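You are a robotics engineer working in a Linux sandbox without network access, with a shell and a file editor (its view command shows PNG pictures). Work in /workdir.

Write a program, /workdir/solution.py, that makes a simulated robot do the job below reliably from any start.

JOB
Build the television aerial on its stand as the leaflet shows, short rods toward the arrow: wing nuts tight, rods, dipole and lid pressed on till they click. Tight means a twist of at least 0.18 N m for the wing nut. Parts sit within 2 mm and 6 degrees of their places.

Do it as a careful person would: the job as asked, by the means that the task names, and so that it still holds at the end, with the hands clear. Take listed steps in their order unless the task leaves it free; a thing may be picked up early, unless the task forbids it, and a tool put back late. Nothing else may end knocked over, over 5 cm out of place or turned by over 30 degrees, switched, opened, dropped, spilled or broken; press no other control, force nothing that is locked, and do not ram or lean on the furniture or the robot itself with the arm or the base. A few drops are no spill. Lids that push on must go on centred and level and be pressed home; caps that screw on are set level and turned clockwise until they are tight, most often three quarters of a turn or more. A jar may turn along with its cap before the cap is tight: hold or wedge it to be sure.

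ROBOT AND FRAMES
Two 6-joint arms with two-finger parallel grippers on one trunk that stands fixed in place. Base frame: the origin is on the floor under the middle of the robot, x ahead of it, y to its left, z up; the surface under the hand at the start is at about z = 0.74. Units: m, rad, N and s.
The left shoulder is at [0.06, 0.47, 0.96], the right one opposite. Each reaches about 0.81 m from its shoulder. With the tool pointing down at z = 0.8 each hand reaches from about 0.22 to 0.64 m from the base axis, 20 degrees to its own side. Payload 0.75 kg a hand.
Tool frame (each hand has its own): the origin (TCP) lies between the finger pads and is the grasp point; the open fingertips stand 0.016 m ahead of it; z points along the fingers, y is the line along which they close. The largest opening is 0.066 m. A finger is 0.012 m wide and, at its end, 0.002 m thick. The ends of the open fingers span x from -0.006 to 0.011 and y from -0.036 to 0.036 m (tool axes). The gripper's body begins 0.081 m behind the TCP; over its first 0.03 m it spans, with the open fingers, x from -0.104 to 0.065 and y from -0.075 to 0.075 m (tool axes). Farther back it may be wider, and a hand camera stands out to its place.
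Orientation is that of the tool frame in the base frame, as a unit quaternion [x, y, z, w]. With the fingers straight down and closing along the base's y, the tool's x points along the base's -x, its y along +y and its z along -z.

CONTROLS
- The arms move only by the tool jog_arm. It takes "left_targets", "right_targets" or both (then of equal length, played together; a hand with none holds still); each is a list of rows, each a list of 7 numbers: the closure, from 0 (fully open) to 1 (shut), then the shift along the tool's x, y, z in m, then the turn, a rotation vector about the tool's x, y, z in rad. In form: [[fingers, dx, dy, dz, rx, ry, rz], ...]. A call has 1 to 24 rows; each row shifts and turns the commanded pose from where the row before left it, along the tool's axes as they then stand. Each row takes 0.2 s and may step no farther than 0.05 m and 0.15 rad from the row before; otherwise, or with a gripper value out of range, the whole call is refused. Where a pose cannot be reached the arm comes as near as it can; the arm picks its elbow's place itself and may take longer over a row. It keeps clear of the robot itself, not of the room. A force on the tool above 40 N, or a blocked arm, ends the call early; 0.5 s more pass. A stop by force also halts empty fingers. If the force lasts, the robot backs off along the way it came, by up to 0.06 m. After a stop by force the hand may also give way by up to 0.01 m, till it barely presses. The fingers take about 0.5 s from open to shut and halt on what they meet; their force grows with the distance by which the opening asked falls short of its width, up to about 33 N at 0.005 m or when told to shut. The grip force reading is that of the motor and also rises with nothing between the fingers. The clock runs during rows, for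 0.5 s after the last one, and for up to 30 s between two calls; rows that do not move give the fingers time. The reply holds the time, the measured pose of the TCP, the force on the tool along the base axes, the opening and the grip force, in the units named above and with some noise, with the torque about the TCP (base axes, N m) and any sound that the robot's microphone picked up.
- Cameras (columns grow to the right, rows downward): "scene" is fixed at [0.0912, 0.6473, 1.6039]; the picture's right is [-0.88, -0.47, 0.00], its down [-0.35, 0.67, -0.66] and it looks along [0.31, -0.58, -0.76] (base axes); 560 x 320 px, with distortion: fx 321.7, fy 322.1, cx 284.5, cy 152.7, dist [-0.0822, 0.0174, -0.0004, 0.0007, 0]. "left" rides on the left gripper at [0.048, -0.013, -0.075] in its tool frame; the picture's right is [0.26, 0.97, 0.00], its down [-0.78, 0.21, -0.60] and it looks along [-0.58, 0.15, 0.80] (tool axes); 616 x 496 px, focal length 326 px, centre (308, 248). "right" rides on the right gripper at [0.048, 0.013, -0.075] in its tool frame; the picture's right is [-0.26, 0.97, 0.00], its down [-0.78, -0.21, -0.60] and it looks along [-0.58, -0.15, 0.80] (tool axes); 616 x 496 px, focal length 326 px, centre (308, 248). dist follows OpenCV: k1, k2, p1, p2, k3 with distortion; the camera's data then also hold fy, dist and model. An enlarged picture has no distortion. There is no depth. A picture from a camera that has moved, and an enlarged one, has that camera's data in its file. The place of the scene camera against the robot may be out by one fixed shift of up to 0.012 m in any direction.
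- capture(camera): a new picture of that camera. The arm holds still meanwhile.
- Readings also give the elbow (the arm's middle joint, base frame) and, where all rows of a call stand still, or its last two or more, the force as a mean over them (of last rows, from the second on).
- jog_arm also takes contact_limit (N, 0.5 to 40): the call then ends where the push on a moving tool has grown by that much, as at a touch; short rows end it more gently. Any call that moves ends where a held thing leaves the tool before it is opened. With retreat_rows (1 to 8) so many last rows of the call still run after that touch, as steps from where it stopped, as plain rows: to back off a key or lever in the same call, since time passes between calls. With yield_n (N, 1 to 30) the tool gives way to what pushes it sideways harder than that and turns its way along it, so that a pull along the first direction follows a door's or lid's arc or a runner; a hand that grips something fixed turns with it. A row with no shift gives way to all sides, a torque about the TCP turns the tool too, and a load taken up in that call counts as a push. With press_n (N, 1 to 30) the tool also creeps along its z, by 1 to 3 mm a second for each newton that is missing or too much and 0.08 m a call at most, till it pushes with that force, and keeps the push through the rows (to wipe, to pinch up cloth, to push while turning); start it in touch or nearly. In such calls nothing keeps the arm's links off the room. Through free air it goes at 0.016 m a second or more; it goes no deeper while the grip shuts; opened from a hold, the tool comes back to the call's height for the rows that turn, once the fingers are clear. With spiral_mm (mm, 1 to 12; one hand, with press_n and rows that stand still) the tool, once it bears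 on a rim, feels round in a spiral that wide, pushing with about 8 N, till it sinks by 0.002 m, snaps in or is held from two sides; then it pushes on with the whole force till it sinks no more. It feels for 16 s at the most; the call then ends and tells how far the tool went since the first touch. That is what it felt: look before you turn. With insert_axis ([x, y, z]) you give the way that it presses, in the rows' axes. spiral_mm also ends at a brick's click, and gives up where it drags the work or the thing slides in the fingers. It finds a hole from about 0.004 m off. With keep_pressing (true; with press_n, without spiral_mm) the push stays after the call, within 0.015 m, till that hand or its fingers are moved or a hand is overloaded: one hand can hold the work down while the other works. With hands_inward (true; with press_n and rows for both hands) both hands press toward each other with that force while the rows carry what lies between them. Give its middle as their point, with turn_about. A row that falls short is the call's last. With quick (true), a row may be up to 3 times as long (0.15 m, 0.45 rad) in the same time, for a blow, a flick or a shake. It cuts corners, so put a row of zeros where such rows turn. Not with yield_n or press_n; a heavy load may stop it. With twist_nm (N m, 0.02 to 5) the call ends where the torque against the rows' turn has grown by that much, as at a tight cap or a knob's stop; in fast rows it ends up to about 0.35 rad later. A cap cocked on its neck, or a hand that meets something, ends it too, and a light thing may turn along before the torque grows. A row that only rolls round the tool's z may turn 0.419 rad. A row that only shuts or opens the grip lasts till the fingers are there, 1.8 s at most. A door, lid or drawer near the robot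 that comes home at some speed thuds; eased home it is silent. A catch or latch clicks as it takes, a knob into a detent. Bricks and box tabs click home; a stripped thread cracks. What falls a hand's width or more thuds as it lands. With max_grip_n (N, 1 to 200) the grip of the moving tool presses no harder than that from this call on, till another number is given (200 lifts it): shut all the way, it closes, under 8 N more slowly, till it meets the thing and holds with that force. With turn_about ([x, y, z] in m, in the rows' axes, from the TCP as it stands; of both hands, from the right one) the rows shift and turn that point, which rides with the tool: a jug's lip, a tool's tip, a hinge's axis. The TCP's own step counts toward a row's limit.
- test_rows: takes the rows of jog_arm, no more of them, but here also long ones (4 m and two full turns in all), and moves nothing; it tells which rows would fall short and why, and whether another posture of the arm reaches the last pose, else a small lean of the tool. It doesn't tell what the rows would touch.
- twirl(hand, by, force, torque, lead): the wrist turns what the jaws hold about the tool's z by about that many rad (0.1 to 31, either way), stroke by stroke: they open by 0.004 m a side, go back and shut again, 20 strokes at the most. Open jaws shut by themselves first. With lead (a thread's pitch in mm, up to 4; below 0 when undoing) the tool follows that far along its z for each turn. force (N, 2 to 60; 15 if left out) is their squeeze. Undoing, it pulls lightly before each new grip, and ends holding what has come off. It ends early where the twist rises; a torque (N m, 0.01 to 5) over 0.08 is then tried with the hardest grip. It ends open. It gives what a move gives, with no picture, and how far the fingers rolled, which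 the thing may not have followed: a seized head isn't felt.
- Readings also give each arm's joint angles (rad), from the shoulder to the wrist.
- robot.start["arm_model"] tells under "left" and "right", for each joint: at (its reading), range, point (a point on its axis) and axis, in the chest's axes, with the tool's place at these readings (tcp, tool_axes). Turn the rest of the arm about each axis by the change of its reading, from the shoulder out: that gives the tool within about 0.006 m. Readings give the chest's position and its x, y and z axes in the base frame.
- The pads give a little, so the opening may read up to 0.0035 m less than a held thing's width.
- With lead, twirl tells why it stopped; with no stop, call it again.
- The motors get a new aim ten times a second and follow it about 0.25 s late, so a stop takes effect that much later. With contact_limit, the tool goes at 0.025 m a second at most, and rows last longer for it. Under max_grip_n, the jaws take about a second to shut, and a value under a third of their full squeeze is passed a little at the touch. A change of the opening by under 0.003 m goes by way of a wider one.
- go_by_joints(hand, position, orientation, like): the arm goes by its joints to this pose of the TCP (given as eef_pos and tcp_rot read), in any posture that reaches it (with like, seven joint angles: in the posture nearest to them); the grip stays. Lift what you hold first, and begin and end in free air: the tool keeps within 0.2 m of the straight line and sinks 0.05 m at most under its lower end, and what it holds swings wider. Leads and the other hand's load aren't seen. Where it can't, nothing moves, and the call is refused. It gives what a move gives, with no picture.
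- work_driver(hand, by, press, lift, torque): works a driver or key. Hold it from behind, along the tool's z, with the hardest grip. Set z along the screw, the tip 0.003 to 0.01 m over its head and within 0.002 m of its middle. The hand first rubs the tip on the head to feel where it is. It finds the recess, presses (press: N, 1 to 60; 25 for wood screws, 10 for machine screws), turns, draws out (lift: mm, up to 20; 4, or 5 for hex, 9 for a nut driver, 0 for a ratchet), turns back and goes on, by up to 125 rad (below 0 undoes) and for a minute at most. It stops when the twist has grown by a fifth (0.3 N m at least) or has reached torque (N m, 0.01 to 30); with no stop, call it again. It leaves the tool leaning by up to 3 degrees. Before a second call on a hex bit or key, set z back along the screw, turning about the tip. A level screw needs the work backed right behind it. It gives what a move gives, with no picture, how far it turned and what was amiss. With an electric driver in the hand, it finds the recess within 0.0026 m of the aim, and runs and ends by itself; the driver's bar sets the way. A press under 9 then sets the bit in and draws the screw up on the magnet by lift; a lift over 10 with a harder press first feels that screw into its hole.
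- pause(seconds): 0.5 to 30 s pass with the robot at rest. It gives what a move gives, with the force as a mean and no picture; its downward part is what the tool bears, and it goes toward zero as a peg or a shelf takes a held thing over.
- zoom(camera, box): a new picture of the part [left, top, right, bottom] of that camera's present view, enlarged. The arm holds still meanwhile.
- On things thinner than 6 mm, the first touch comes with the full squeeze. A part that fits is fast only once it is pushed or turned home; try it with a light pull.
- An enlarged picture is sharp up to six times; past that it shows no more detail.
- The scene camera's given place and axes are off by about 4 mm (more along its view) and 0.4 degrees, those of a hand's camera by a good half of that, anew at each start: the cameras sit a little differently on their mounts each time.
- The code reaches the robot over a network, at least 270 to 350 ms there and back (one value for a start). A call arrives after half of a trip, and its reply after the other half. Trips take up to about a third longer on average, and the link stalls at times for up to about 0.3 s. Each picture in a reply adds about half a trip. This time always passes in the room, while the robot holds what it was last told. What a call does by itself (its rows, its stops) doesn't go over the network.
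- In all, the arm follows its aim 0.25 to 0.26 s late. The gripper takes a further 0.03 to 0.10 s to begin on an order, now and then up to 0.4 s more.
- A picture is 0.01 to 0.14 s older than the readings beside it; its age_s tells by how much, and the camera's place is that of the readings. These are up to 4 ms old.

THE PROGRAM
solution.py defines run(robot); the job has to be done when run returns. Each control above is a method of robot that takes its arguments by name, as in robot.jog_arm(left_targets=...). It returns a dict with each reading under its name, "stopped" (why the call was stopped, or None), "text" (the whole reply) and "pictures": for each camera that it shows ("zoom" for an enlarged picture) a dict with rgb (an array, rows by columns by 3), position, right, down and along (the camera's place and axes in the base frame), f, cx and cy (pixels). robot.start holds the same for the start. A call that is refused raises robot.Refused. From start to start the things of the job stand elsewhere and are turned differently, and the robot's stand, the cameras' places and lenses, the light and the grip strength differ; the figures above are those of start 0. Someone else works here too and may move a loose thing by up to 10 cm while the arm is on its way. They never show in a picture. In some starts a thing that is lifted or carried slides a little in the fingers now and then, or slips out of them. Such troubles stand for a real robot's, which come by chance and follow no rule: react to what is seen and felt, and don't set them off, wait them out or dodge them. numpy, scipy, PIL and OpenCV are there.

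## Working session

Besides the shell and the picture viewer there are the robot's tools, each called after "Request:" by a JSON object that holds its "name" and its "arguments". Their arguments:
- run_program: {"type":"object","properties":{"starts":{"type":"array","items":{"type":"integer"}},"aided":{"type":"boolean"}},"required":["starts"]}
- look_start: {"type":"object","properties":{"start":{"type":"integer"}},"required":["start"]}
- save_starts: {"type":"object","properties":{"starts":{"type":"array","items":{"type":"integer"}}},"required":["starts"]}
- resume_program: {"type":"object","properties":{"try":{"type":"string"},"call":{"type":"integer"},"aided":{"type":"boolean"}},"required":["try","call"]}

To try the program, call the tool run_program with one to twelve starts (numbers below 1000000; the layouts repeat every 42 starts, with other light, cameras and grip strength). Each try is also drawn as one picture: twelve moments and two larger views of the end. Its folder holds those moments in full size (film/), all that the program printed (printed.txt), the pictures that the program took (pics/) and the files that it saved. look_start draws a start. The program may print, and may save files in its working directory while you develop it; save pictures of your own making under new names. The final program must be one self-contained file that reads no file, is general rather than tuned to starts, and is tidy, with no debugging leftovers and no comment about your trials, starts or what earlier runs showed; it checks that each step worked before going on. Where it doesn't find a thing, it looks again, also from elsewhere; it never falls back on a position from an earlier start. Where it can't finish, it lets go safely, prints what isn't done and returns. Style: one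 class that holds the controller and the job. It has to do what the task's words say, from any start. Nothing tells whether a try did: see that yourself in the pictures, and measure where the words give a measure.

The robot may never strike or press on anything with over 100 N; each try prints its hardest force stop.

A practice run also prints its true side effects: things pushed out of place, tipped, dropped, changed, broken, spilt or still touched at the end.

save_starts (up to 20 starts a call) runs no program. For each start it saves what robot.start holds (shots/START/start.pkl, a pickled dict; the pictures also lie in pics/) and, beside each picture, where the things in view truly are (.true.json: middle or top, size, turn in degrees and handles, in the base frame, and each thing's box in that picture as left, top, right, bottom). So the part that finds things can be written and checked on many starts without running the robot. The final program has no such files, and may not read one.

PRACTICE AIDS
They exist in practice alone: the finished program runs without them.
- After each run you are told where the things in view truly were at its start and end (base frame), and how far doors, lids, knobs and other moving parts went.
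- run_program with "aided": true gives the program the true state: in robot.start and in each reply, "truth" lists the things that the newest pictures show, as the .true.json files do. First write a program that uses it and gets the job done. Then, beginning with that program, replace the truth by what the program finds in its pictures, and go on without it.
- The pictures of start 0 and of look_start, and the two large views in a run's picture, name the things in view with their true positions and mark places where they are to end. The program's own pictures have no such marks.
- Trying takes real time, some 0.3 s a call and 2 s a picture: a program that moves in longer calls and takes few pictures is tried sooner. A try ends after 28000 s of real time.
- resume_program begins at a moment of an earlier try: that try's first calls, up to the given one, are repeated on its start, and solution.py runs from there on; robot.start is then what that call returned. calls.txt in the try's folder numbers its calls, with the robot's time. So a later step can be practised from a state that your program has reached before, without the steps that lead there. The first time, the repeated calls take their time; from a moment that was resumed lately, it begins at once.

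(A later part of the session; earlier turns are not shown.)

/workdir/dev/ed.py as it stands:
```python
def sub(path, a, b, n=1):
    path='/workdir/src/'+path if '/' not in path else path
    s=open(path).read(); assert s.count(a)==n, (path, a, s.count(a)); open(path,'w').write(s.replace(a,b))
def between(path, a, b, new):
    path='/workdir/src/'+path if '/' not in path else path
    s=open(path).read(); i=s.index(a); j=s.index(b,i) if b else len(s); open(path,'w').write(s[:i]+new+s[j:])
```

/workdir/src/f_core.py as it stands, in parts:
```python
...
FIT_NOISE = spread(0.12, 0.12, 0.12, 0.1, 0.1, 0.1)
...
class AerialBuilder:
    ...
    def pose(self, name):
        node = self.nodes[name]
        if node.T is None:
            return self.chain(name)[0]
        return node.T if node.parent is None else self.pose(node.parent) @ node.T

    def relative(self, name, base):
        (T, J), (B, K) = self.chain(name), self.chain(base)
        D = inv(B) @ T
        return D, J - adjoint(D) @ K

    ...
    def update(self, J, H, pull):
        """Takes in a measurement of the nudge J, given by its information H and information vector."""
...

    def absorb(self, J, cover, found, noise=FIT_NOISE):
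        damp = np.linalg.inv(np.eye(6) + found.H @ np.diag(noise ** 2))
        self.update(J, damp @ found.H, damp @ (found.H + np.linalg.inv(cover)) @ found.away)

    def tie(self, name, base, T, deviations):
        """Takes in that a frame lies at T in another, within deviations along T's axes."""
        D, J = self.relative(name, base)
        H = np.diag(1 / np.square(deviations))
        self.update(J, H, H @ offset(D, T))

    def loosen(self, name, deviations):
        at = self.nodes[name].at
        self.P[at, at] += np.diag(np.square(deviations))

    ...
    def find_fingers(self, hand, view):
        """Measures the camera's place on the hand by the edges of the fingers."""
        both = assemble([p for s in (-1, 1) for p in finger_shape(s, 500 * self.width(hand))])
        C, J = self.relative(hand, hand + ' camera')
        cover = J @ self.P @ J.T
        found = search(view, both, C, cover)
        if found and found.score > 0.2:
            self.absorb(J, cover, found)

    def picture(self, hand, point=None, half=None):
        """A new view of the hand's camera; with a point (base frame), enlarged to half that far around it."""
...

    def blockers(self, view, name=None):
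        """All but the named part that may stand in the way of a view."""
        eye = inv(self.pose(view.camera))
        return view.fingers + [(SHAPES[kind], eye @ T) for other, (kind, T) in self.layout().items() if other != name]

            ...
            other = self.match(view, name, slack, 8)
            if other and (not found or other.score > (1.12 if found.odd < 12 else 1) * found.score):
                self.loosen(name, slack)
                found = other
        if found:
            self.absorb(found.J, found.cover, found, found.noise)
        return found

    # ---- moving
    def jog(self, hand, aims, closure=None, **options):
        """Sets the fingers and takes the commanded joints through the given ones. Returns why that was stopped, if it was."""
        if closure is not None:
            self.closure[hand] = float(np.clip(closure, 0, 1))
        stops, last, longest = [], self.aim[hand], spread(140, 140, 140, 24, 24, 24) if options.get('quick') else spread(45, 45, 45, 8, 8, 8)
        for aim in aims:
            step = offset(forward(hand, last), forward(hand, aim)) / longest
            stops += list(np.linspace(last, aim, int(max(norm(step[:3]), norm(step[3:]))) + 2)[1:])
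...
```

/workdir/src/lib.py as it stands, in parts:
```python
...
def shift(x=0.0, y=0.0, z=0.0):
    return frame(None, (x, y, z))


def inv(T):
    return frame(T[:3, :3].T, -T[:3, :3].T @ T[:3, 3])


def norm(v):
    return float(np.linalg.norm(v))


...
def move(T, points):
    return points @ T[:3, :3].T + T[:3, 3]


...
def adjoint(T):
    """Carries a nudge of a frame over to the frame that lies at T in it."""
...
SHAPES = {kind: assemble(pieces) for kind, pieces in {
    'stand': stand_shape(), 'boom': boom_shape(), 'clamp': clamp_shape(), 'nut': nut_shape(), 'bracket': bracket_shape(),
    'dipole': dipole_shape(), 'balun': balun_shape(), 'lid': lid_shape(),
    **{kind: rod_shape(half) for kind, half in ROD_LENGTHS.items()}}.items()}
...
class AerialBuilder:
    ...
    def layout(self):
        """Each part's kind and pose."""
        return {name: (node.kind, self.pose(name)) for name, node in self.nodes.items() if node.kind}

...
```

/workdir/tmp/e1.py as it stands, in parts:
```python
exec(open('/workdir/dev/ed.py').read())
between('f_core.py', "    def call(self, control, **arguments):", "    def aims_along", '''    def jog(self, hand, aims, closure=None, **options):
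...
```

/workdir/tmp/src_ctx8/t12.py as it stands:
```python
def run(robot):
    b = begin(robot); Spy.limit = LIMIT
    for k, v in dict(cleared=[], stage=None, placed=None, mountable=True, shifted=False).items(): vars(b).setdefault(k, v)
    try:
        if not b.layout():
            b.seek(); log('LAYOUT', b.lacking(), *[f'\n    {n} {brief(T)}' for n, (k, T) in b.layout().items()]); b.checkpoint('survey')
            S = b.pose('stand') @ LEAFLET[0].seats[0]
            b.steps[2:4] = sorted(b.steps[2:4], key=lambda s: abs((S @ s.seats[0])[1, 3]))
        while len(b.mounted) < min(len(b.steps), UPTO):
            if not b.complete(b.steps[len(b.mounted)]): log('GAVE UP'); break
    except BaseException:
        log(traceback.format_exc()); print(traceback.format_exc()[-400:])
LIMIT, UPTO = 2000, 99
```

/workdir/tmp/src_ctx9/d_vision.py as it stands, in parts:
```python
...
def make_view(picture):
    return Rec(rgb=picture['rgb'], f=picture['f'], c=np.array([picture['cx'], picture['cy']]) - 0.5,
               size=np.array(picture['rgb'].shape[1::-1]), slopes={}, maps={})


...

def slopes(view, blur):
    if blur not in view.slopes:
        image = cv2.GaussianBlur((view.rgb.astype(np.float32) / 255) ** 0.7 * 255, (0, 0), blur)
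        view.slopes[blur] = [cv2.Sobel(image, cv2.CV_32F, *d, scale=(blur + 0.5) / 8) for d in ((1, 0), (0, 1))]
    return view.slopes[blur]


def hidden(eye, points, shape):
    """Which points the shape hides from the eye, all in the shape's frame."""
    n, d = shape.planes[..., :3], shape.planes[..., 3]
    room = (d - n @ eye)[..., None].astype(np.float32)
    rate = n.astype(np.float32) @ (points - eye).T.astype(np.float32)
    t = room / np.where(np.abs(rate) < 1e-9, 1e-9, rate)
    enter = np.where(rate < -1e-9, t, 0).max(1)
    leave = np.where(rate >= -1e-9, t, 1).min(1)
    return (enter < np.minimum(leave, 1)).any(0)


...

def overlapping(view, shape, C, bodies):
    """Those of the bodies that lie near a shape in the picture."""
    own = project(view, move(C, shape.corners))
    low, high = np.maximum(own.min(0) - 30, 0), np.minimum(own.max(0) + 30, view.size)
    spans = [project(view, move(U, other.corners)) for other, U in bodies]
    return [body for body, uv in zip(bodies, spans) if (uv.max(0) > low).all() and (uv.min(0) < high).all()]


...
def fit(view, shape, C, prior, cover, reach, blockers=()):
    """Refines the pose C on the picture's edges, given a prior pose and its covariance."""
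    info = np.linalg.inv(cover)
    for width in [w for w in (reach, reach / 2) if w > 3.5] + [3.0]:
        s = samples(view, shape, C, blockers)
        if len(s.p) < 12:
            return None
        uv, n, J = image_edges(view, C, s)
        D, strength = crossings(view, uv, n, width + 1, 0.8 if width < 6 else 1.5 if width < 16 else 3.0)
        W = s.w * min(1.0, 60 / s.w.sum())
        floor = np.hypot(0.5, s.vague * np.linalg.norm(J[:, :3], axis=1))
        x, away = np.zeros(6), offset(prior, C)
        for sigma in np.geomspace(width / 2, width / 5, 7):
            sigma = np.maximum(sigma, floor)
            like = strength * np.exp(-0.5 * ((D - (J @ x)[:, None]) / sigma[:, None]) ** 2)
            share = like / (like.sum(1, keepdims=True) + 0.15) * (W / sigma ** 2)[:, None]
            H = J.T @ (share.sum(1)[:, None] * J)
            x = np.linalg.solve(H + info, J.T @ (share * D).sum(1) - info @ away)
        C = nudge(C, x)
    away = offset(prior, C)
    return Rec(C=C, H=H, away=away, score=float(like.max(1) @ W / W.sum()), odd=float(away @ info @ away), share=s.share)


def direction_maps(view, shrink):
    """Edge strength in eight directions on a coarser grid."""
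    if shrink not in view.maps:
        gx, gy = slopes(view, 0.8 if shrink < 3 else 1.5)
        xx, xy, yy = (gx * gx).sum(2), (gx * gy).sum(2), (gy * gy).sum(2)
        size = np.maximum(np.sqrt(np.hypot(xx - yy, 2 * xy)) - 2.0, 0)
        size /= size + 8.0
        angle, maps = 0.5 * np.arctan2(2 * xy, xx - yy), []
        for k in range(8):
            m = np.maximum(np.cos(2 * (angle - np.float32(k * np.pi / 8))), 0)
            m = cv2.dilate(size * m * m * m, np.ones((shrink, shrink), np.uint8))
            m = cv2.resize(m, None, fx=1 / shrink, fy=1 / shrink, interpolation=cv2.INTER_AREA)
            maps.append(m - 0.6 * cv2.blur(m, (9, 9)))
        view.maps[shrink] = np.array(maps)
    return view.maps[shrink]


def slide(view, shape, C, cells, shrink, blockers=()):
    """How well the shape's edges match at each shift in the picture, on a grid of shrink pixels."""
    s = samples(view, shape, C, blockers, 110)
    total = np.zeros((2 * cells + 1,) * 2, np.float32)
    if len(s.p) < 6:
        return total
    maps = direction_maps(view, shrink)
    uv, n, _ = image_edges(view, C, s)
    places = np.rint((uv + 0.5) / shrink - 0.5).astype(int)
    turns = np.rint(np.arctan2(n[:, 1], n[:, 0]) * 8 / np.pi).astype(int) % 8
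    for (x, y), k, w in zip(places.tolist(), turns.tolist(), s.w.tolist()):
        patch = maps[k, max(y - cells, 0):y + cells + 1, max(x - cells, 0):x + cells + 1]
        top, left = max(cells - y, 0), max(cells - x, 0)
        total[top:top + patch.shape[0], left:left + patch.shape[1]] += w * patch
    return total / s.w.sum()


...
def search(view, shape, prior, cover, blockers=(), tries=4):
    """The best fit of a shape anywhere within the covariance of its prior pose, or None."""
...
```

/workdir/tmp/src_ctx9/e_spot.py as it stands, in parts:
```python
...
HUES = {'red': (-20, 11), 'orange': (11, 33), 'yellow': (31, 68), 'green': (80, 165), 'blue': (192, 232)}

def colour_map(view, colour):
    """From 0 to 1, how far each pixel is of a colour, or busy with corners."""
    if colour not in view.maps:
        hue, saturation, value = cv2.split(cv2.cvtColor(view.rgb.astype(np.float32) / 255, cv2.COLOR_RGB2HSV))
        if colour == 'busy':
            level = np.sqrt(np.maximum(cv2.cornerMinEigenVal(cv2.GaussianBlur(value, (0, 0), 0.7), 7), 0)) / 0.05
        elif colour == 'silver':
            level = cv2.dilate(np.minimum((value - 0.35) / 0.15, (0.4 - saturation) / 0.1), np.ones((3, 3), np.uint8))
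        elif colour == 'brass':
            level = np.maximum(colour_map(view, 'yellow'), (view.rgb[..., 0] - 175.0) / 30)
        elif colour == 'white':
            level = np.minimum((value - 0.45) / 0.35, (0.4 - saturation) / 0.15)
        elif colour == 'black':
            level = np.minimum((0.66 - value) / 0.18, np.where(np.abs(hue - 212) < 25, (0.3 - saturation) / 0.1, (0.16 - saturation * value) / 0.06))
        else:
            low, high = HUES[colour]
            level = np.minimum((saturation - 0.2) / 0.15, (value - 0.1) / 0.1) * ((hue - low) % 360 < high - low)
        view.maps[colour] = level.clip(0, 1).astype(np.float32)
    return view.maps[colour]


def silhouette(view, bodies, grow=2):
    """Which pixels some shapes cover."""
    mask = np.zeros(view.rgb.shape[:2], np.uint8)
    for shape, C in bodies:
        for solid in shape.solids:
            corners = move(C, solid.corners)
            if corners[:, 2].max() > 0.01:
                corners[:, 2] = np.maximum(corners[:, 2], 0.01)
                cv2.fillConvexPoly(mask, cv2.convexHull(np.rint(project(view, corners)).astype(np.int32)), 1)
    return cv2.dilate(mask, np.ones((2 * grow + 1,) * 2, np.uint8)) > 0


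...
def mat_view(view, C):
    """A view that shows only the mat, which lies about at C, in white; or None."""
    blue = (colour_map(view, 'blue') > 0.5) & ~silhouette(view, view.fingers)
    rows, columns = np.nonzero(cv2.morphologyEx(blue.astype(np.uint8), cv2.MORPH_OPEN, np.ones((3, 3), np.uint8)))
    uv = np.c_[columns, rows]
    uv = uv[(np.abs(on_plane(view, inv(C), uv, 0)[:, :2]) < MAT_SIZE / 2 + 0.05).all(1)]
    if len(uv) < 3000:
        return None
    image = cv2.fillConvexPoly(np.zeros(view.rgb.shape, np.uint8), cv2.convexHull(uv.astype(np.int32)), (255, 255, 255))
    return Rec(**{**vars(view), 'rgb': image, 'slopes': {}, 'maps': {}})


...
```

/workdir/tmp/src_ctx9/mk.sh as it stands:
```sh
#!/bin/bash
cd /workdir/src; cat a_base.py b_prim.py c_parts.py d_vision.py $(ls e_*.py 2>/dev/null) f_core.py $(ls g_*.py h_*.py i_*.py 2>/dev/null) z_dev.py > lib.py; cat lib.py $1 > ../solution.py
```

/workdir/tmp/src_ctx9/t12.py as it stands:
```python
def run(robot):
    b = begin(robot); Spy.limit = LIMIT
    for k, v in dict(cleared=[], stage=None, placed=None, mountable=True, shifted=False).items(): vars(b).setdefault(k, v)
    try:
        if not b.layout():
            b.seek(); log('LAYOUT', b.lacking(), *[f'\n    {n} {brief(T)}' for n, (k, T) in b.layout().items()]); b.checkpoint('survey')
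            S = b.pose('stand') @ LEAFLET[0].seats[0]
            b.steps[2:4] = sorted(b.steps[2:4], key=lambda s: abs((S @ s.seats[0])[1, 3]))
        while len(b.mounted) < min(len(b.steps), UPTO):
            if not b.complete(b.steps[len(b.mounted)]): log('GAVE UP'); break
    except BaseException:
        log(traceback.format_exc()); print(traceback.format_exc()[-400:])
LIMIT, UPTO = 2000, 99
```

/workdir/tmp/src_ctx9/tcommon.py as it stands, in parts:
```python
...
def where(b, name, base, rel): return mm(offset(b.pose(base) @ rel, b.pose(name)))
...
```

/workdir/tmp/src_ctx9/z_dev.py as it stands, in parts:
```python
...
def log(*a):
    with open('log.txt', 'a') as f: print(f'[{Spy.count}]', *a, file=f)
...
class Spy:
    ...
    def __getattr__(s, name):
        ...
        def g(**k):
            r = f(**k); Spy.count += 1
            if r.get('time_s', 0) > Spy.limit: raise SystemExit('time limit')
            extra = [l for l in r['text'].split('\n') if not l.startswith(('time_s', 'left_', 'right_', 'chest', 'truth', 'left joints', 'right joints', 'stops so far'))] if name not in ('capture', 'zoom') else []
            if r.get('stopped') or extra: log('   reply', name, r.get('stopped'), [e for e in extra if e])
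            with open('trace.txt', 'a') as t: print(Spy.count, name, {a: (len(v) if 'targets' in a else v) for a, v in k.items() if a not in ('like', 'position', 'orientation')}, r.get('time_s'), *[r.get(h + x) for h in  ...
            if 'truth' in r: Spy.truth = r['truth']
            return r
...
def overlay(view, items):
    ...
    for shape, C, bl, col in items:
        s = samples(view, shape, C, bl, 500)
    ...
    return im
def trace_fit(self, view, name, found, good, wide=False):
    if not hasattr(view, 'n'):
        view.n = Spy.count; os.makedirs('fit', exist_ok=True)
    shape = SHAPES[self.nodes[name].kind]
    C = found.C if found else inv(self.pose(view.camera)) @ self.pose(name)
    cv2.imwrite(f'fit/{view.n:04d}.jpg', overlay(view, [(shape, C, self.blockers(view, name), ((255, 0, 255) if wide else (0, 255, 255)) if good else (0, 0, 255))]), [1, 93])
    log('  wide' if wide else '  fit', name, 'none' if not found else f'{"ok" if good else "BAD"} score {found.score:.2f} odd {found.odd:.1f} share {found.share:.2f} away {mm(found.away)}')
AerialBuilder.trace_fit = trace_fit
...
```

```bash
cd /workdir; cat > tmp/e2.py <<'EOF'
exec(open('/workdir/dev/ed.py').read())
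# ---- caches
sub('d_vision.py', ", slopes={}, maps={})", ")")
between('d_vision.py', "def slopes(view, blur):", "def hidden", '''def cached(count):
    """Keeps that many of the latest results of a function of a view and one more argument."""
    def decorate(function):
        results = {}

        def lookup(view, argument):
            key = id(view.rgb), argument
            results[key] = results.pop(key, None) or (view.rgb, function(view, argument))
            if len(results) > count:
                del results[next(iter(results))]
            return results[key][1]
        return lookup
    return decorate


@cached(14)
def slopes(view, blur):
    image = cv2.GaussianBlur((view.rgb.astype(np.float32) / 255) ** 0.7 * 255, (0, 0), blur)
    return [cv2.Sobel(image, cv2.CV_32F, *d, scale=(blur + 0.5) / 8) for d in ((1, 0), (0, 1))]


''')
between('d_vision.py', "def direction_maps(view, shrink):", "def slide", '''@cached(16)
def direction_maps(view, shrink):
    """Edge strength in eight directions on a coarser grid."""
    gx, gy = slopes(view, 0.8 if shrink < 3 else 1.5)
    xx, xy, yy = (gx * gx).sum(2), (gx * gy).sum(2), (gy * gy).sum(2)
    size = np.maximum(np.sqrt(np.hypot(xx - yy, 2 * xy)) - 2.0, 0)
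    size /= size + 8.0
    angle, maps = 0.5 * np.arctan2(2 * xy, xx - yy), []
    for k in range(8):
        m = np.maximum(np.cos(2 * (angle - np.float32(k * np.pi / 8))), 0)
        m = cv2.dilate(size * m * m * m, np.ones((shrink, shrink), np.uint8))
        m = cv2.resize(m, None, fx=1 / shrink, fy=1 / shrink, interpolation=cv2.INTER_AREA)
        maps.append(m - 0.6 * cv2.blur(m, (9, 9)))
    return np.array(maps)


''')
between('e_spot.py', "def colour_map(view, colour):", "def silhouette", '''@cached(32)
def colour_map(view, colour):
    """From 0 to 1, how far each pixel is of a colour, or busy with corners."""
    hue, saturation, value = cv2.split(cv2.cvtColor(view.rgb.astype(np.float32) / 255, cv2.COLOR_RGB2HSV))
    if colour == 'busy':
        level = np.sqrt(np.maximum(cv2.cornerMinEigenVal(cv2.GaussianBlur(value, (0, 0), 0.7), 7), 0)) / 0.05
    elif colour == 'silver':
        level = cv2.dilate(np.minimum((value - 0.35) / 0.15, (0.4 - saturation) / 0.1), np.ones((3, 3), np.uint8))
    elif colour == 'brass':
        level = np.maximum(colour_map(view, 'yellow'), (view.rgb[..., 0] - 175.0) / 30)
    elif colour == 'white':
        level = np.minimum((value - 0.45) / 0.35, (0.4 - saturation) / 0.15)
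    elif colour == 'black':
        level = np.minimum((0.66 - value) / 0.18, np.where(np.abs(hue - 212) < 25, (0.3 - saturation) / 0.1, (0.16 - saturation * value) / 0.06))
    else:
        low, high = HUES[colour]
        level = np.minimum((saturation - 0.2) / 0.15, (value - 0.1) / 0.1) * ((hue - low) % 360 < high - low)
    return level.clip(0, 1).astype(np.float32)


''')
sub('e_spot.py', "return Rec(**{**vars(view), 'rgb': image, 'slopes': {}, 'maps': {}})", "return Rec(**{**vars(view), 'rgb': image})")

# ---- compound fits
open('/workdir/src/b_prim.py','w').write(open('/workdir/tmp/src_ctx9/b_prim.py').read().rstrip('\n') + '''


def joined(bodies):
    """One shape out of several, each at its pose."""
    edges, planes, most = [], [], max(shape.planes.shape[1] for shape, _ in bodies)
    for shape, T in bodies:
        E, normals = shape.edges, shape.planes[..., :3] @ T[:3, :3].T
        edges.append(np.hstack([move(T, E[:, :3]), move(T, E[:, 3:6]), E[:, 6:9] @ T[:3, :3].T, E[:, 9:12] @ T[:3, :3].T, E[:, 12:]]))
        own = np.concatenate([normals, shape.planes[..., 3:] + normals @ T[:3, 3:]], 2)
        planes.append(np.pad(own, ((0, 0), (0, most - own.shape[1]), (0, 0)), 'edge'))
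    return Rec(edges=np.vstack(edges), planes=np.vstack(planes), corners=np.vstack([move(T, shape.corners) for shape, T in bodies]))


''')
sub('d_vision.py', "odd=float(away @ info @ away), share=s.share)", "odd=float(away @ info @ away), middle=s.p.mean(0), share=s.share)")
between('f_core.py', "    def absorb(self, J, cover, found", "    def tie(", '''    def absorb(self, J, cover, found, noise):
        """Takes in a fit that was made with the prior covariance cover, and may be off by some noise about its middle."""
        A = adjoint(shift(*-found.middle))
        damp = np.linalg.inv(np.eye(6) + found.H @ A @ np.diag(noise ** 2) @ A.T)
        self.update(J, damp @ found.H, damp @ (found.H + np.linalg.inv(cover)) @ found.away)

''')
sub('f_core.py', "            self.absorb(J, cover, found)\n", "            self.absorb(J, cover, found, FIT_NOISE)\n")
between('f_core.py', "    def blockers(self, view", "    # ---- moving", '''    def blockers(self, view, without=()):
        """The fingers and the parts that may stand in the way of a view."""
        eye = inv(self.pose(view.camera))
        return view.fingers + [(SHAPES[kind], eye @ T) for name, (kind, T) in self.layout().items() if name not in without]

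    def match(self, view, name, slack=np.zeros(6), tries=4, riders=()):
        """The best fit in a view of a part, as one body with its riders; or None.

        It is sought where it is known to be, with some more slack for it or for the stand that it is mounted on."""
        (C, J), shape = self.relative(name, view.camera), SHAPES[self.nodes[name].kind]
        if riders:
            bodies = [(SHAPES[self.nodes[other].kind], inv(self.pose(view.camera)) @ self.pose(other)) for other in (name, *riders)]
            shape = joined([(other, inv(C) @ U) for other, U in bodies[:1] + overlapping(view, shape, C, bodies[1:], 1000)])
        play = J[:, self.nodes[self.carrier(name)].at] * slack
        cover = J @ self.P @ J.T + play @ play.T + np.diag(FIT_NOISE ** 2)
        found = search(view, shape, C, cover, self.blockers(view, (name, *riders)), tries)
        self.trace_fit(view, name + '+' * bool(riders), found, found is not None and found.score >= 0.25 and found.odd < 45, slack.any(), shape)  # dev
        if found is None or found.score < 0.25 or found.odd > 45:
            return None
        found.J, found.cover = J, cover
        return found

    def carrier(self, name):
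        return 'stand' if name in self.mounted else name

    def locate(self, view, name, slack=None, tries=4, riders=()):
        """Takes in the fit of a part in a view. With slack, a clearly better fit farther away wins. Returns the fit or None."""
        found = self.match(view, name, tries=tries, riders=riders)
        if slack is not None:
            other = self.match(view, name, slack, 8, riders)
            if other and (not found or other.score > (1.12 if found.odd < 12 else 1) * found.score):
                self.loosen(self.carrier(name), slack)
                found = other
        if found:
            far = max(1.0, norm(move(found.C, found.middle)) / 0.13)
            self.absorb(found.J, found.cover, found, FIT_NOISE * (4 if riders else far))
        return found

''')
sub('d_vision.py', '''def overlapping(view, shape, C, bodies):
    """Those of the bodies that lie near a shape in the picture."""''', '''def overlapping(view, shape, C, bodies, margin=30):
    """Those of the bodies that lie within some pixels of a shape in the picture."""''')
sub('d_vision.py', "np.maximum(own.min(0) - 30, 0), np.minimum(own.max(0) + 30, view.size)", "np.maximum(own.min(0) - margin, 0), np.minimum(own.max(0) + margin, view.size)")
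between('z_dev.py', "def trace_fit(", "    log('  wide'", '''def trace_fit(self, view, name, found, good, wide, shape):
    if not hasattr(view, 'n'):
        view.n = Spy.count; os.makedirs('fit', exist_ok=True)
    if good or not name.startswith('nut'):
        C = found.C if found else inv(self.pose(view.camera)) @ self.pose(name.strip('+'))
        cv2.imwrite(f'fit/{view.n:04d}.jpg', overlay(view, [(shape, C, self.blockers(view, self.mounted if '+' in name else [name]), ((255, 0, 255) if wide else (255, 255, 0) if '+' in name else (0, 255, 255)) if good else (0, 0, 255))]), [1, 93])
''')
sub('z_dev.py', "if name not in ('capture', 'zoom') else []", "if name not in ('capture', 'zoom') else [l for l in r['text'].split('\\n') if 'heard' in l]")
EOF
python tmp/e2.py; grep -n "blockers(view, name)\|self.match\|self.locate\|self.look(" src/[f-i]*.py | cut -c1-190; cat runs/035_start13/pics/474_left.json 2>/dev/null | head -30; ls runs/035_start11/pics | sed -n 150,175p | tr '\n' ' '
```

```text
src/f_core.py:192:        found = self.match(view, name, tries=tries, riders=riders)
src/f_core.py:194:            other = self.match(view, name, slack, 8, riders)
src/h_seek.py:85:            self.locate(view, name, tries=0 if view is option.seen_in else 3)
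src/h_seek.py:185:            self.locate(view, name, tries=10)
src/i_job.py:6:        return [name for name in names if self.locate(view, name, slacks.get(name))]
src/i_job.py:28:        if name not in self.look(hand, [name] + others, **{name: spread(8, 8, 4, 8, 8, 8)}):
src/i_job.py:39:        if not self.look(hand, [name], **{name: spread(4, 4, 2, 4, 4, 4)}):
src/i_job.py:83:        if name and not (self.locate(view, name, slack) or self.locate(view, name, spread(10, 10, 10, 12, 25, 12))):
src/i_job.py:85:        if others and not self.match(view, others[0]) and self.foresight(view, self.pose(hand), others) < 0.001:
src/i_job.py:87:        return view if [other for other in others if self.locate(view, other)][:1] == others[:1] else None
src/i_job.py:183:            fits.append((self.match(view, name, tries=0), T))
src/i_job.py:186:        return offset(seat, self.nodes[name].T)[2] if found and self.locate(view, name, tries=0) else None
src/i_job.py:230:            self.look(hand, others + [name])
src/i_job.py:330:        found = self.look(hand, others + [name], **{name: spread(4, 4, 6, 6, 6, 6)})
388_left.png 391_left.json 391_left.png 401_scene.json 401_scene.png 406_left.json 406_left.png 407_scene.json 407_scene.png 410_left.json 410_left.png 412_left.json 412_left.png 421_left.json 421_left.png 423_left.json 423_left.png 432_scene.json 432_scene.png 436_left.json 436_left.png 443_scene.json 443_scene.png 448_left.json 448_left.png 449_scene.json 
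```

```bash
cd /workdir; wc -l src/*.py; cat src/mk.sh; cat src/t12.py
```

```text
   216 src/a_base.py
   104 src/b_prim.py
    88 src/c_parts.py
   210 src/d_vision.py
   276 src/e_plan.py
   172 src/e_spot.py
   319 src/f_core.py
   115 src/g_plan.py
   103 src/h_move.py
   203 src/h_seek.py
   435 src/i_job.py
  2284 src/lib.py
    16 src/sheet.py
    53 src/t1.py
    11 src/t10.py
    14 src/t11.py
    17 src/t12.py
    29 src/t13.py
    26 src/t14.py
    27 src/t15.py
    12 src/t2.py
    27 src/t3.py
    12 src/t4.py
    13 src/t5.py
    46 src/t6.py
    46 src/t7.py
    31 src/t8.py
    17 src/t9.py
    69 src/tcommon.py
    77 src/z_dev.py
  5068 total
#!/bin/bash
cd /workdir/src; cat a_base.py b_prim.py c_parts.py d_vision.py $(ls e_*.py 2>/dev/null) f_core.py $(ls g_*.py h_*.py i_*.py 2>/dev/null) z_dev.py > lib.py; cat lib.py $1 > ../solution.py
def run(robot):
    b = begin(robot); Spy.limit = LIMIT
    try:
        if not b.layout():
            b.attempt(b.prepare); log('LAYOUT', b.lacking(), *[f'\n    {n} {brief(T)}' for n, (k, T) in b.layout().items()]); b.checkpoint('survey')
        while len(b.mounted) < min(len(b.steps), UPTO):
            step = b.steps[len(b.mounted)]
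            if not b.complete(step):
                log('GAVE UP', step.kind); print('GAVE UP', step.kind); b.placed = None
                if step.kind == 'boom': break
                for hand in HANDS: any(b.attempt(b.retire, hand) for _ in range(2))
                b.steps = b.steps[:len(b.mounted)] + [s for s in b.steps[len(b.mounted) + 1:] if s.on != step.kind]
        for hand in HANDS: b.attempt(b.retire, hand)
        print('mounted', len(b.mounted), 't', b.reply['time_s'])
    except BaseException:
        log(traceback.format_exc()); print(traceback.format_exc()[-100:], len(b.mounted))
LIMIT, UPTO = 2200, 99
```

```bash
cd /workdir; cat src/f_core.py
```

```text
# ---------------------------------------------------------------- the controller and the job
JOINT_ERRORS = np.array([[0.014, 0.016, 0.02, 0.028, 0.034, 0.034], [0, 0.0015, 0.003, 0.02, 0.02, 0], [0.003] * 6, [0.003] * 6])
WOBBLE = spread(0.8, 0.8, 0.8, 0.18, 0.18, 0.12)
FIT_NOISE = spread(0.12, 0.12, 0.12, 0.1, 0.1, 0.1)
MAT_NOISE = spread(3, 5, 4, 0.5, 0.5, 0.4)
SAG = np.array([0, 0.025, 0.004, 0, 0.002, 0])
PLAY = np.array([0.0024, 0.019, 0.006, 0.0015, 0.003, 0.0024])
STIFFNESS = np.array([300.0, 530, 300, 100, 130, 30])
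SLIDING = spread(1, 1, 0.1, 0.03, 0.03, 0.3)
PECKS = np.array([(0, 0), (0, 0), (0, -1), (0, 1), (-1, 0), (1, 0), (-1, -1), (1, 1), (1, -1), (-1, 1)]) * 1.2 * MM


class AerialBuilder:
    def __init__(self, robot):
        self.robot, self.reply = robot, robot.start
        self.q = {hand: read_joints(robot.start, hand) for hand in HANDS}
        self.aim = {hand: self.q[hand].copy() for hand in HANDS}
        self.play = {hand: np.zeros(6) for hand in HANDS}
        self.closure, self.grip = dict.fromkeys(HANDS, 0.0), dict.fromkeys(HANDS)
        self.lens = {hand: inv(read_pose(robot.start, hand)) @ camera_pose(robot.start['pictures'][hand]) for hand in HANDS}
        self.nodes, self.P = {}, np.zeros((0, 0))
        self.steps, self.mounted, self.cleared, self.transfers = list(LEAFLET), [], [], 0
        self.stage = self.placed = self.lost_at = None
        self.mountable = self.shifted = self.clicked = False
        self.add('mat', None, shift(0.48, 0, MAT), spread(50, 80, 0.3, 0.03, 0.03, 0.5))
        for hand in HANDS:
            self.add(hand + ' base', None, frame(None, SHOULDER[hand]), spread(3, 3, 3, 0.35, 0.35, 0.2))
            self.add(hand + ' arm', hand + ' base', None, JOINT_ERRORS.ravel() + 1e-9, hand=hand, errors=np.zeros((4, 6)))
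            self.add(hand + ' wrist', hand + ' arm', np.eye(4), spread(1.2, 1.2, 1.2, 0.3, 0.3, 0.5))
            self.add(hand, hand + ' wrist', np.eye(4), WOBBLE)
            self.add(hand + ' camera', hand, self.lens[hand], spread(1.7, 1.7, 3.2, 0.25, 0.25, 0.25))
            self.find_fingers(hand, make_view(robot.start['pictures'][hand]))

    # ---- the filter: a tree of frames with one covariance
    def add(self, name, parent, T, deviations, **more):
        """Enters a frame, or starts it anew, at T in its parent."""
        size, count = len(self.P), len(deviations)
        at = self.nodes[name].at if name in self.nodes else slice(size, size + count)
        if at.stop > size:
            self.P = np.pad(self.P, (0, count))
        self.P[at], self.P[:, at] = 0, 0
        self.P[at, at] = np.diag(np.square(deviations))
        kept = vars(self.nodes[name]) if name in self.nodes else {'kind': None}
        self.nodes[name] = Rec(**{**kept, 'parent': parent, 'T': T, 'at': at, **more})

    def joint_errors(self, hand, q):
        terms = np.array([np.ones(6), gravity_load(hand, q), np.sin(q), np.cos(q)])
        return (terms * self.nodes[hand + ' arm'].errors).sum(0), terms

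    def chain(self, name):
        """A frame's pose in the base frame, and how each entry of the state nudges it."""
        if name is None:
            return np.eye(4), np.zeros((6, len(self.P)))
        node = self.nodes[name]
        T, J = self.chain(node.parent)
        step, own = node.T, np.eye(6)
        if step is None:
            errors, terms = self.joint_errors(node.hand, self.q[node.hand])
            q = self.q[node.hand] + errors
            step = shift(*-SHOULDER[node.hand]) @ forward(node.hand, q)
            own = np.tile(jacobian(node.hand, q), 4) * terms.ravel()
        J = adjoint(step) @ J
        J[:, node.at] += own
        return T @ step, J

    def pose(self, name):
        node = self.nodes[name]
        if node.T is None:
            return self.chain(name)[0]
        return node.T if node.parent is None else self.pose(node.parent) @ node.T

    def relative(self, name, base):
        (T, J), (B, K) = self.chain(name), self.chain(base)
        D = inv(B) @ T
        return D, J - adjoint(D) @ K

    def doubt(self, name, base=None):
        J = self.relative(name, base)[1]
        return np.sqrt(np.diag(J @ self.P @ J.T))

    def update(self, J, H, pull):
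        """Takes in a measurement of the nudge J, given by its information H and information vector."""
        gain = self.P @ J.T @ np.linalg.inv(np.eye(len(H)) + H @ J @ self.P @ J.T)
        change = gain @ pull
        self.P -= gain @ H @ J @ self.P
        self.P = (self.P + self.P.T) / 2
        for node in self.nodes.values():
            if node.T is None:
                node.errors = node.errors + change[node.at].reshape(4, 6)
            else:
                node.T = nudge(node.T, change[node.at])

    def absorb(self, J, cover, found, noise):
        """Takes in a fit that was made with the prior covariance cover, and may be off by some noise about its middle."""
        A = adjoint(shift(*-found.middle))
        damp = np.linalg.inv(np.eye(6) + found.H @ A @ np.diag(noise ** 2) @ A.T)
        self.update(J, damp @ found.H, damp @ (found.H + np.linalg.inv(cover)) @ found.away)

    def tie(self, name, base, T, deviations):
        """Takes in that a frame lies at T in another, within deviations along T's axes."""
        D, J = self.relative(name, base)
        H = np.diag(1 / np.square(deviations))
        self.update(J, H, H @ offset(D, T))

    def loosen(self, name, deviations):
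        at = self.nodes[name].at
        self.P[at, at] += np.diag(np.square(deviations))

    def attach(self, name, parent):
        node = self.nodes[name]
        node.T, J = self.relative(name, parent)
        node.parent = parent
        self.P[node.at] = J @ self.P
        self.P[:, node.at] = self.P @ J.T

    def note_joints(self, hand, q):
        """Follows the arm to q; what the model of its errors leaves over fades along the way."""
        node, kept = self.nodes[hand], np.exp(-norm(q - self.q[hand]) / 0.8 - 0.01)
        self.q[hand], node.T = q, nudge(np.eye(4), kept * offset(np.eye(4), node.T))
        self.P[node.at] *= kept
        self.P[:, node.at] *= kept
        self.loosen(hand, WOBBLE * np.sqrt(1 - kept ** 2))

    def joints_for(self, hand, T, margin=0.0):
        """The joint readings at which the tool truly is at T, or None."""
        tool = self.nodes[hand + ' wrist'].T @ self.nodes[hand].T
        q = inverse(hand, shift(*SHOULDER[hand]) @ inv(self.nodes[hand + ' base'].T) @ T @ inv(tool), -0.12)
        if q is not None:
            q = q - self.joint_errors(hand, q - self.nodes[hand + ' arm'].errors[0])[0]
        return q if q is not None and within_range(q, margin) else None

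    # ---- looking
    def width(self, hand):
        return float(self.reply[hand + '_gripper_width'])

    def find_fingers(self, hand, view):
        """Measures the camera's place on the hand by the edges of the fingers."""
        both = assemble([p for s in (-1, 1) for p in finger_shape(s, 500 * self.width(hand))])
        C, J = self.relative(hand, hand + ' camera')
        cover = J @ self.P @ J.T
        found = search(view, both, C, cover)
        if found and found.score > 0.2:
            self.absorb(J, cover, found, FIT_NOISE)

    def picture(self, hand, point=None, half=None):
        """A new view of the hand's camera; with a point (base frame), enlarged to half that far around it."""
        if point is None:
            picture = self.robot.capture(camera=hand)['pictures'][hand]
        else:
            whole = make_view(self.robot.start['pictures'][hand])
            p = move(inv(self.pose(hand + ' camera')), point)
            reach = np.clip(whole.f * half / p[2] / whole.size[1], 1 / 11, 0.5) * whole.size
            middle = np.clip(project(whole, p), reach, whole.size - reach)
            picture = self.robot.zoom(camera=hand, box=[int(v) for v in (*(middle - reach), *(middle + reach))])['pictures']['zoom']
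        self.note_joints(hand, joints_at(hand, self.q[hand], camera_pose(picture) @ inv(self.lens[hand])))
        return self.view_of(hand, picture)

    def view_of(self, hand, picture):
        view, eye = make_view(picture), inv(self.nodes[hand + ' camera'].T)
        view.hand, view.camera = hand, hand + ' camera'
        view.q, view.width = self.q[hand].copy(), self.width(hand)  # dev
        view.fingers = [(FINGERS[s], eye @ shift(y=s * self.width(hand) / 2)) for s in (-1, 1)]
        return view

    def blockers(self, view, without=()):
        """The fingers and the parts that may stand in the way of a view."""
        eye = inv(self.pose(view.camera))
        return view.fingers + [(SHAPES[kind], eye @ T) for name, (kind, T) in self.layout().items() if name not in without]

    def match(self, view, name, slack=np.zeros(6), tries=4, riders=()):
        """The best fit in a view of a part, as one body with its riders; or None.

        It is sought where it is known to be, with some more slack for it or for the stand that it is mounted on."""
        (C, J), shape = self.relative(name, view.camera), SHAPES[self.nodes[name].kind]
        if riders:
            bodies = [(SHAPES[self.nodes[other].kind], inv(self.pose(view.camera)) @ self.pose(other)) for other in (name, *riders)]
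            shape = joined([(other, inv(C) @ U) for other, U in bodies[:1] + overlapping(view, shape, C, bodies[1:], 1000)])
        play = J[:, self.nodes[self.carrier(name)].at] * slack
        cover = J @ self.P @ J.T + play @ play.T + np.diag(FIT_NOISE ** 2)
        found = search(view, shape, C, cover, self.blockers(view, (name, *riders)), tries)
        self.trace_fit(view, name + '+' * bool(riders), found, found is not None and found.score >= 0.25 and found.odd < 45, slack.any(), shape)  # dev
        if found is None or found.score < 0.25 or found.odd > 45:
            return None
        found.J, found.cover = J, cover
        return found

    def carrier(self, name):
        return 'stand' if name in self.mounted else name

    def locate(self, view, name, slack=None, tries=4, riders=()):
        """Takes in the fit of a part in a view. With slack, a clearly better fit farther away wins. Returns the fit or None."""
        found = self.match(view, name, tries=tries, riders=riders)
        if slack is not None:
            other = self.match(view, name, slack, 8, riders)
            if other and (not found or other.score > (1.12 if found.odd < 12 else 1) * found.score):
                self.loosen(self.carrier(name), slack)
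                found = other
        if found:
            far = max(1.0, norm(move(found.C, found.middle)) / 0.13)
            self.absorb(found.J, found.cover, found, FIT_NOISE * (4 if riders else far))
        return found

    # ---- moving
    def jog(self, hand, aims, closure=None, **options):
        """Sets the fingers and takes the commanded joints through the given ones. Returns why that was stopped, if it was."""
        if closure is not None:
            self.closure[hand] = float(np.clip(closure, 0, 1))
        stops, last, longest = [], self.aim[hand], spread(140, 140, 140, 24, 24, 24) if options.get('quick') else spread(45, 45, 45, 8, 8, 8)
        for aim in aims:
            step = offset(forward(hand, last), forward(hand, aim)) / longest
            stops += list(np.linspace(last, aim, int(max(norm(step[:3]), norm(step[3:]))) + 2)[1:])
            last = aim
        for k in range(0, len(stops), 24):
            rows, aim, play, T = [], self.aim[hand], self.play[hand], forward(hand, self.aim[hand])
            for q in stops[k:k + 24]:
                step = offset(T, forward(hand, q)).round(4)
                rows.append([self.closure[hand], *step.tolist()])
                T = nudge(T, step)
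                q = joints_at(hand, q, T)
                aim, play = q, np.clip(play + q - aim, -PLAY, PLAY)
            reply = self.robot.jog_arm(**{hand + '_targets': rows}, **options)
            self.aim[hand], self.play[hand] = aim, play
            stopped = self.note_reply(hand, reply)
            if stopped:
                return stopped
        return None

    def note_reply(self, moved, reply):
        """Takes in the readings after a hand has moved. Returns why it was stopped, if it was."""
        self.reply, stopped = reply, reply['stopped']
        self.clicked |= 'click' in reply['text']
        for hand in HANDS:
            q = read_joints(reply, hand)
            if hand == moved or norm(q - self.q[hand]) > 0.003:
                self.note_joints(hand, q)
        if stopped and 'now the measured one' in stopped:
            self.aim[moved] = self.q[moved].copy()
        elif np.abs(self.q[moved] - self.aim[moved])[:5].max() > 0.08:
            log('   RESYNC', moved, (self.q[moved] - self.aim[moved]).round(3))  # dev
            self.aim[moved], stopped = self.q[moved] - SAG, stopped or 'the arm has not followed'
        return stopped

    def aims_along(self, hand, path, start=None):
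        """What to command so that the joints follow a path, from a start or from where they are, in spite of the play
        that friction leaves them."""
        aims, aim, play, last = [], self.aim[hand], self.play[hand], self.q[hand] if start is None else start
        for q in path:
            take_up = (np.sign(q - last) * PLAY - play) * np.minimum(np.abs(q - last) / 0.0015, 1)
            if abs(take_up[1]) > 0.012:
                aims.append(aim + 0.8 * take_up)
            aim, play, last = aim + take_up + q - last, play + take_up, q
            aims.append(aim)
        return aims

    def line(self, hand, goal, pace):
        """Joint readings along the straight line from the tool's true pose to the goal."""
        start = self.pose(hand)
        way = offset(start, goal)
        count = int(np.ceil(max(norm(way[:3]) / pace, norm(way[3:]) / 0.08, 1e-6)))
        return self.through(hand, [nudge(start, way * (k + 1) / count) for k in range(count)])

    def through(self, hand, poses, slight=0.014):
        """Joint readings for true poses of the tool.

        The shoulder has the most friction: where it would turn only slightly, the other joints stand in for it."""
        path = [self.joints_for(hand, T, -0.04) for T in poses]
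        if any(q is None for q in path):
            raise RuntimeError('the place is out of reach')
        if np.abs(np.array(path)[:, 1] - self.q[hand][1]).max() < slight:
            for q in path:
                J = np.diag([1, 1, 1, 0.01, 0.01, 0.01]) @ adjoint(shift(*PAD)) @ jacobian(hand, q)
                q += np.insert(np.linalg.lstsq(np.delete(J, 1, 1), J[:, 1], rcond=None)[0], 1, -1) * (q[1] - self.q[hand][1])
        return path

    def follow(self, hand, path, closure=None, **options):
        """Takes the joints along a path; False if the move was stopped."""
        return not self.jog(hand, self.aims_along(hand, path), closure, **options)

    def glide(self, hand, goal, pace=0.012, closure=None, **options):
        """Moves the tool straight to its goal, pace metres a row."""
        return self.follow(hand, self.line(hand, goal, pace), closure, **options)

    def set_fingers(self, hand, width):
        self.jog(hand, [self.aim[hand]], 1 - width / OPENING)

    def ease(self, hand, goal, joints):
        """A short move by those joints alone that takes the foot of the load, or the fingertips, to where the goal has them."""
        T, q = self.pose(hand), self.q[hand].copy()
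        W = np.diag([1, 1, 1 if 1 in joints else 0.01, 0.01, 0.01, 0.1]) @ adjoint(frame(T[:3, :3].T)) @ adjoint(shift(*self.tip(hand)))
        q[joints] += np.linalg.lstsq((W @ jacobian(hand, q))[:, joints], W @ offset(T, goal), rcond=None)[0]
        return self.follow(hand, [q])

    def tip(self, hand):
        return self.nodes[self.load(hand)].T[:3, 3] if self.load(hand) else PAD

    def settle(self, hand, goal, tolerance=0.0005):
        """Corrects what the last move left over sideways. The wrist does it, for it has the least friction."""
        for _ in range(4):
            error = move(goal, self.tip(hand)) - move(self.pose(hand), self.tip(hand))
            log('   settle', (error * 1e3).round(1), mm(offset(self.pose(hand), goal))[3:])  # dev
            if norm(error[:2]) < tolerance:
                return
            if norm(error[:2]) < 0.004:
                self.ease(hand, goal, [3, 4, 5])
            else:
                self.glide(hand, lifted(goal, -max(error[2], 0)))

    def bearing(self, hand):
        """The force with which the hand presses down."""
        return self.reply[hand + '_force'][2]

    def push(self, hand, force):
        """Makes the motors press down harder by that force, so that the tool does not slide sideways."""
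        aim, pressure = self.aim[hand], jacobian(hand, self.q[hand])[:3].T @ (self.pose(hand)[2, :3] * -force) / STIFFNESS
        self.jog(hand, [aim + pressure / 2, aim + pressure])

    def relax(self, hand):
        """Takes the aim of the motors back to where the arm is."""
        self.jog(hand, [(self.aim[hand] + self.q[hand] - SAG) / 2, self.q[hand] - SAG])
```

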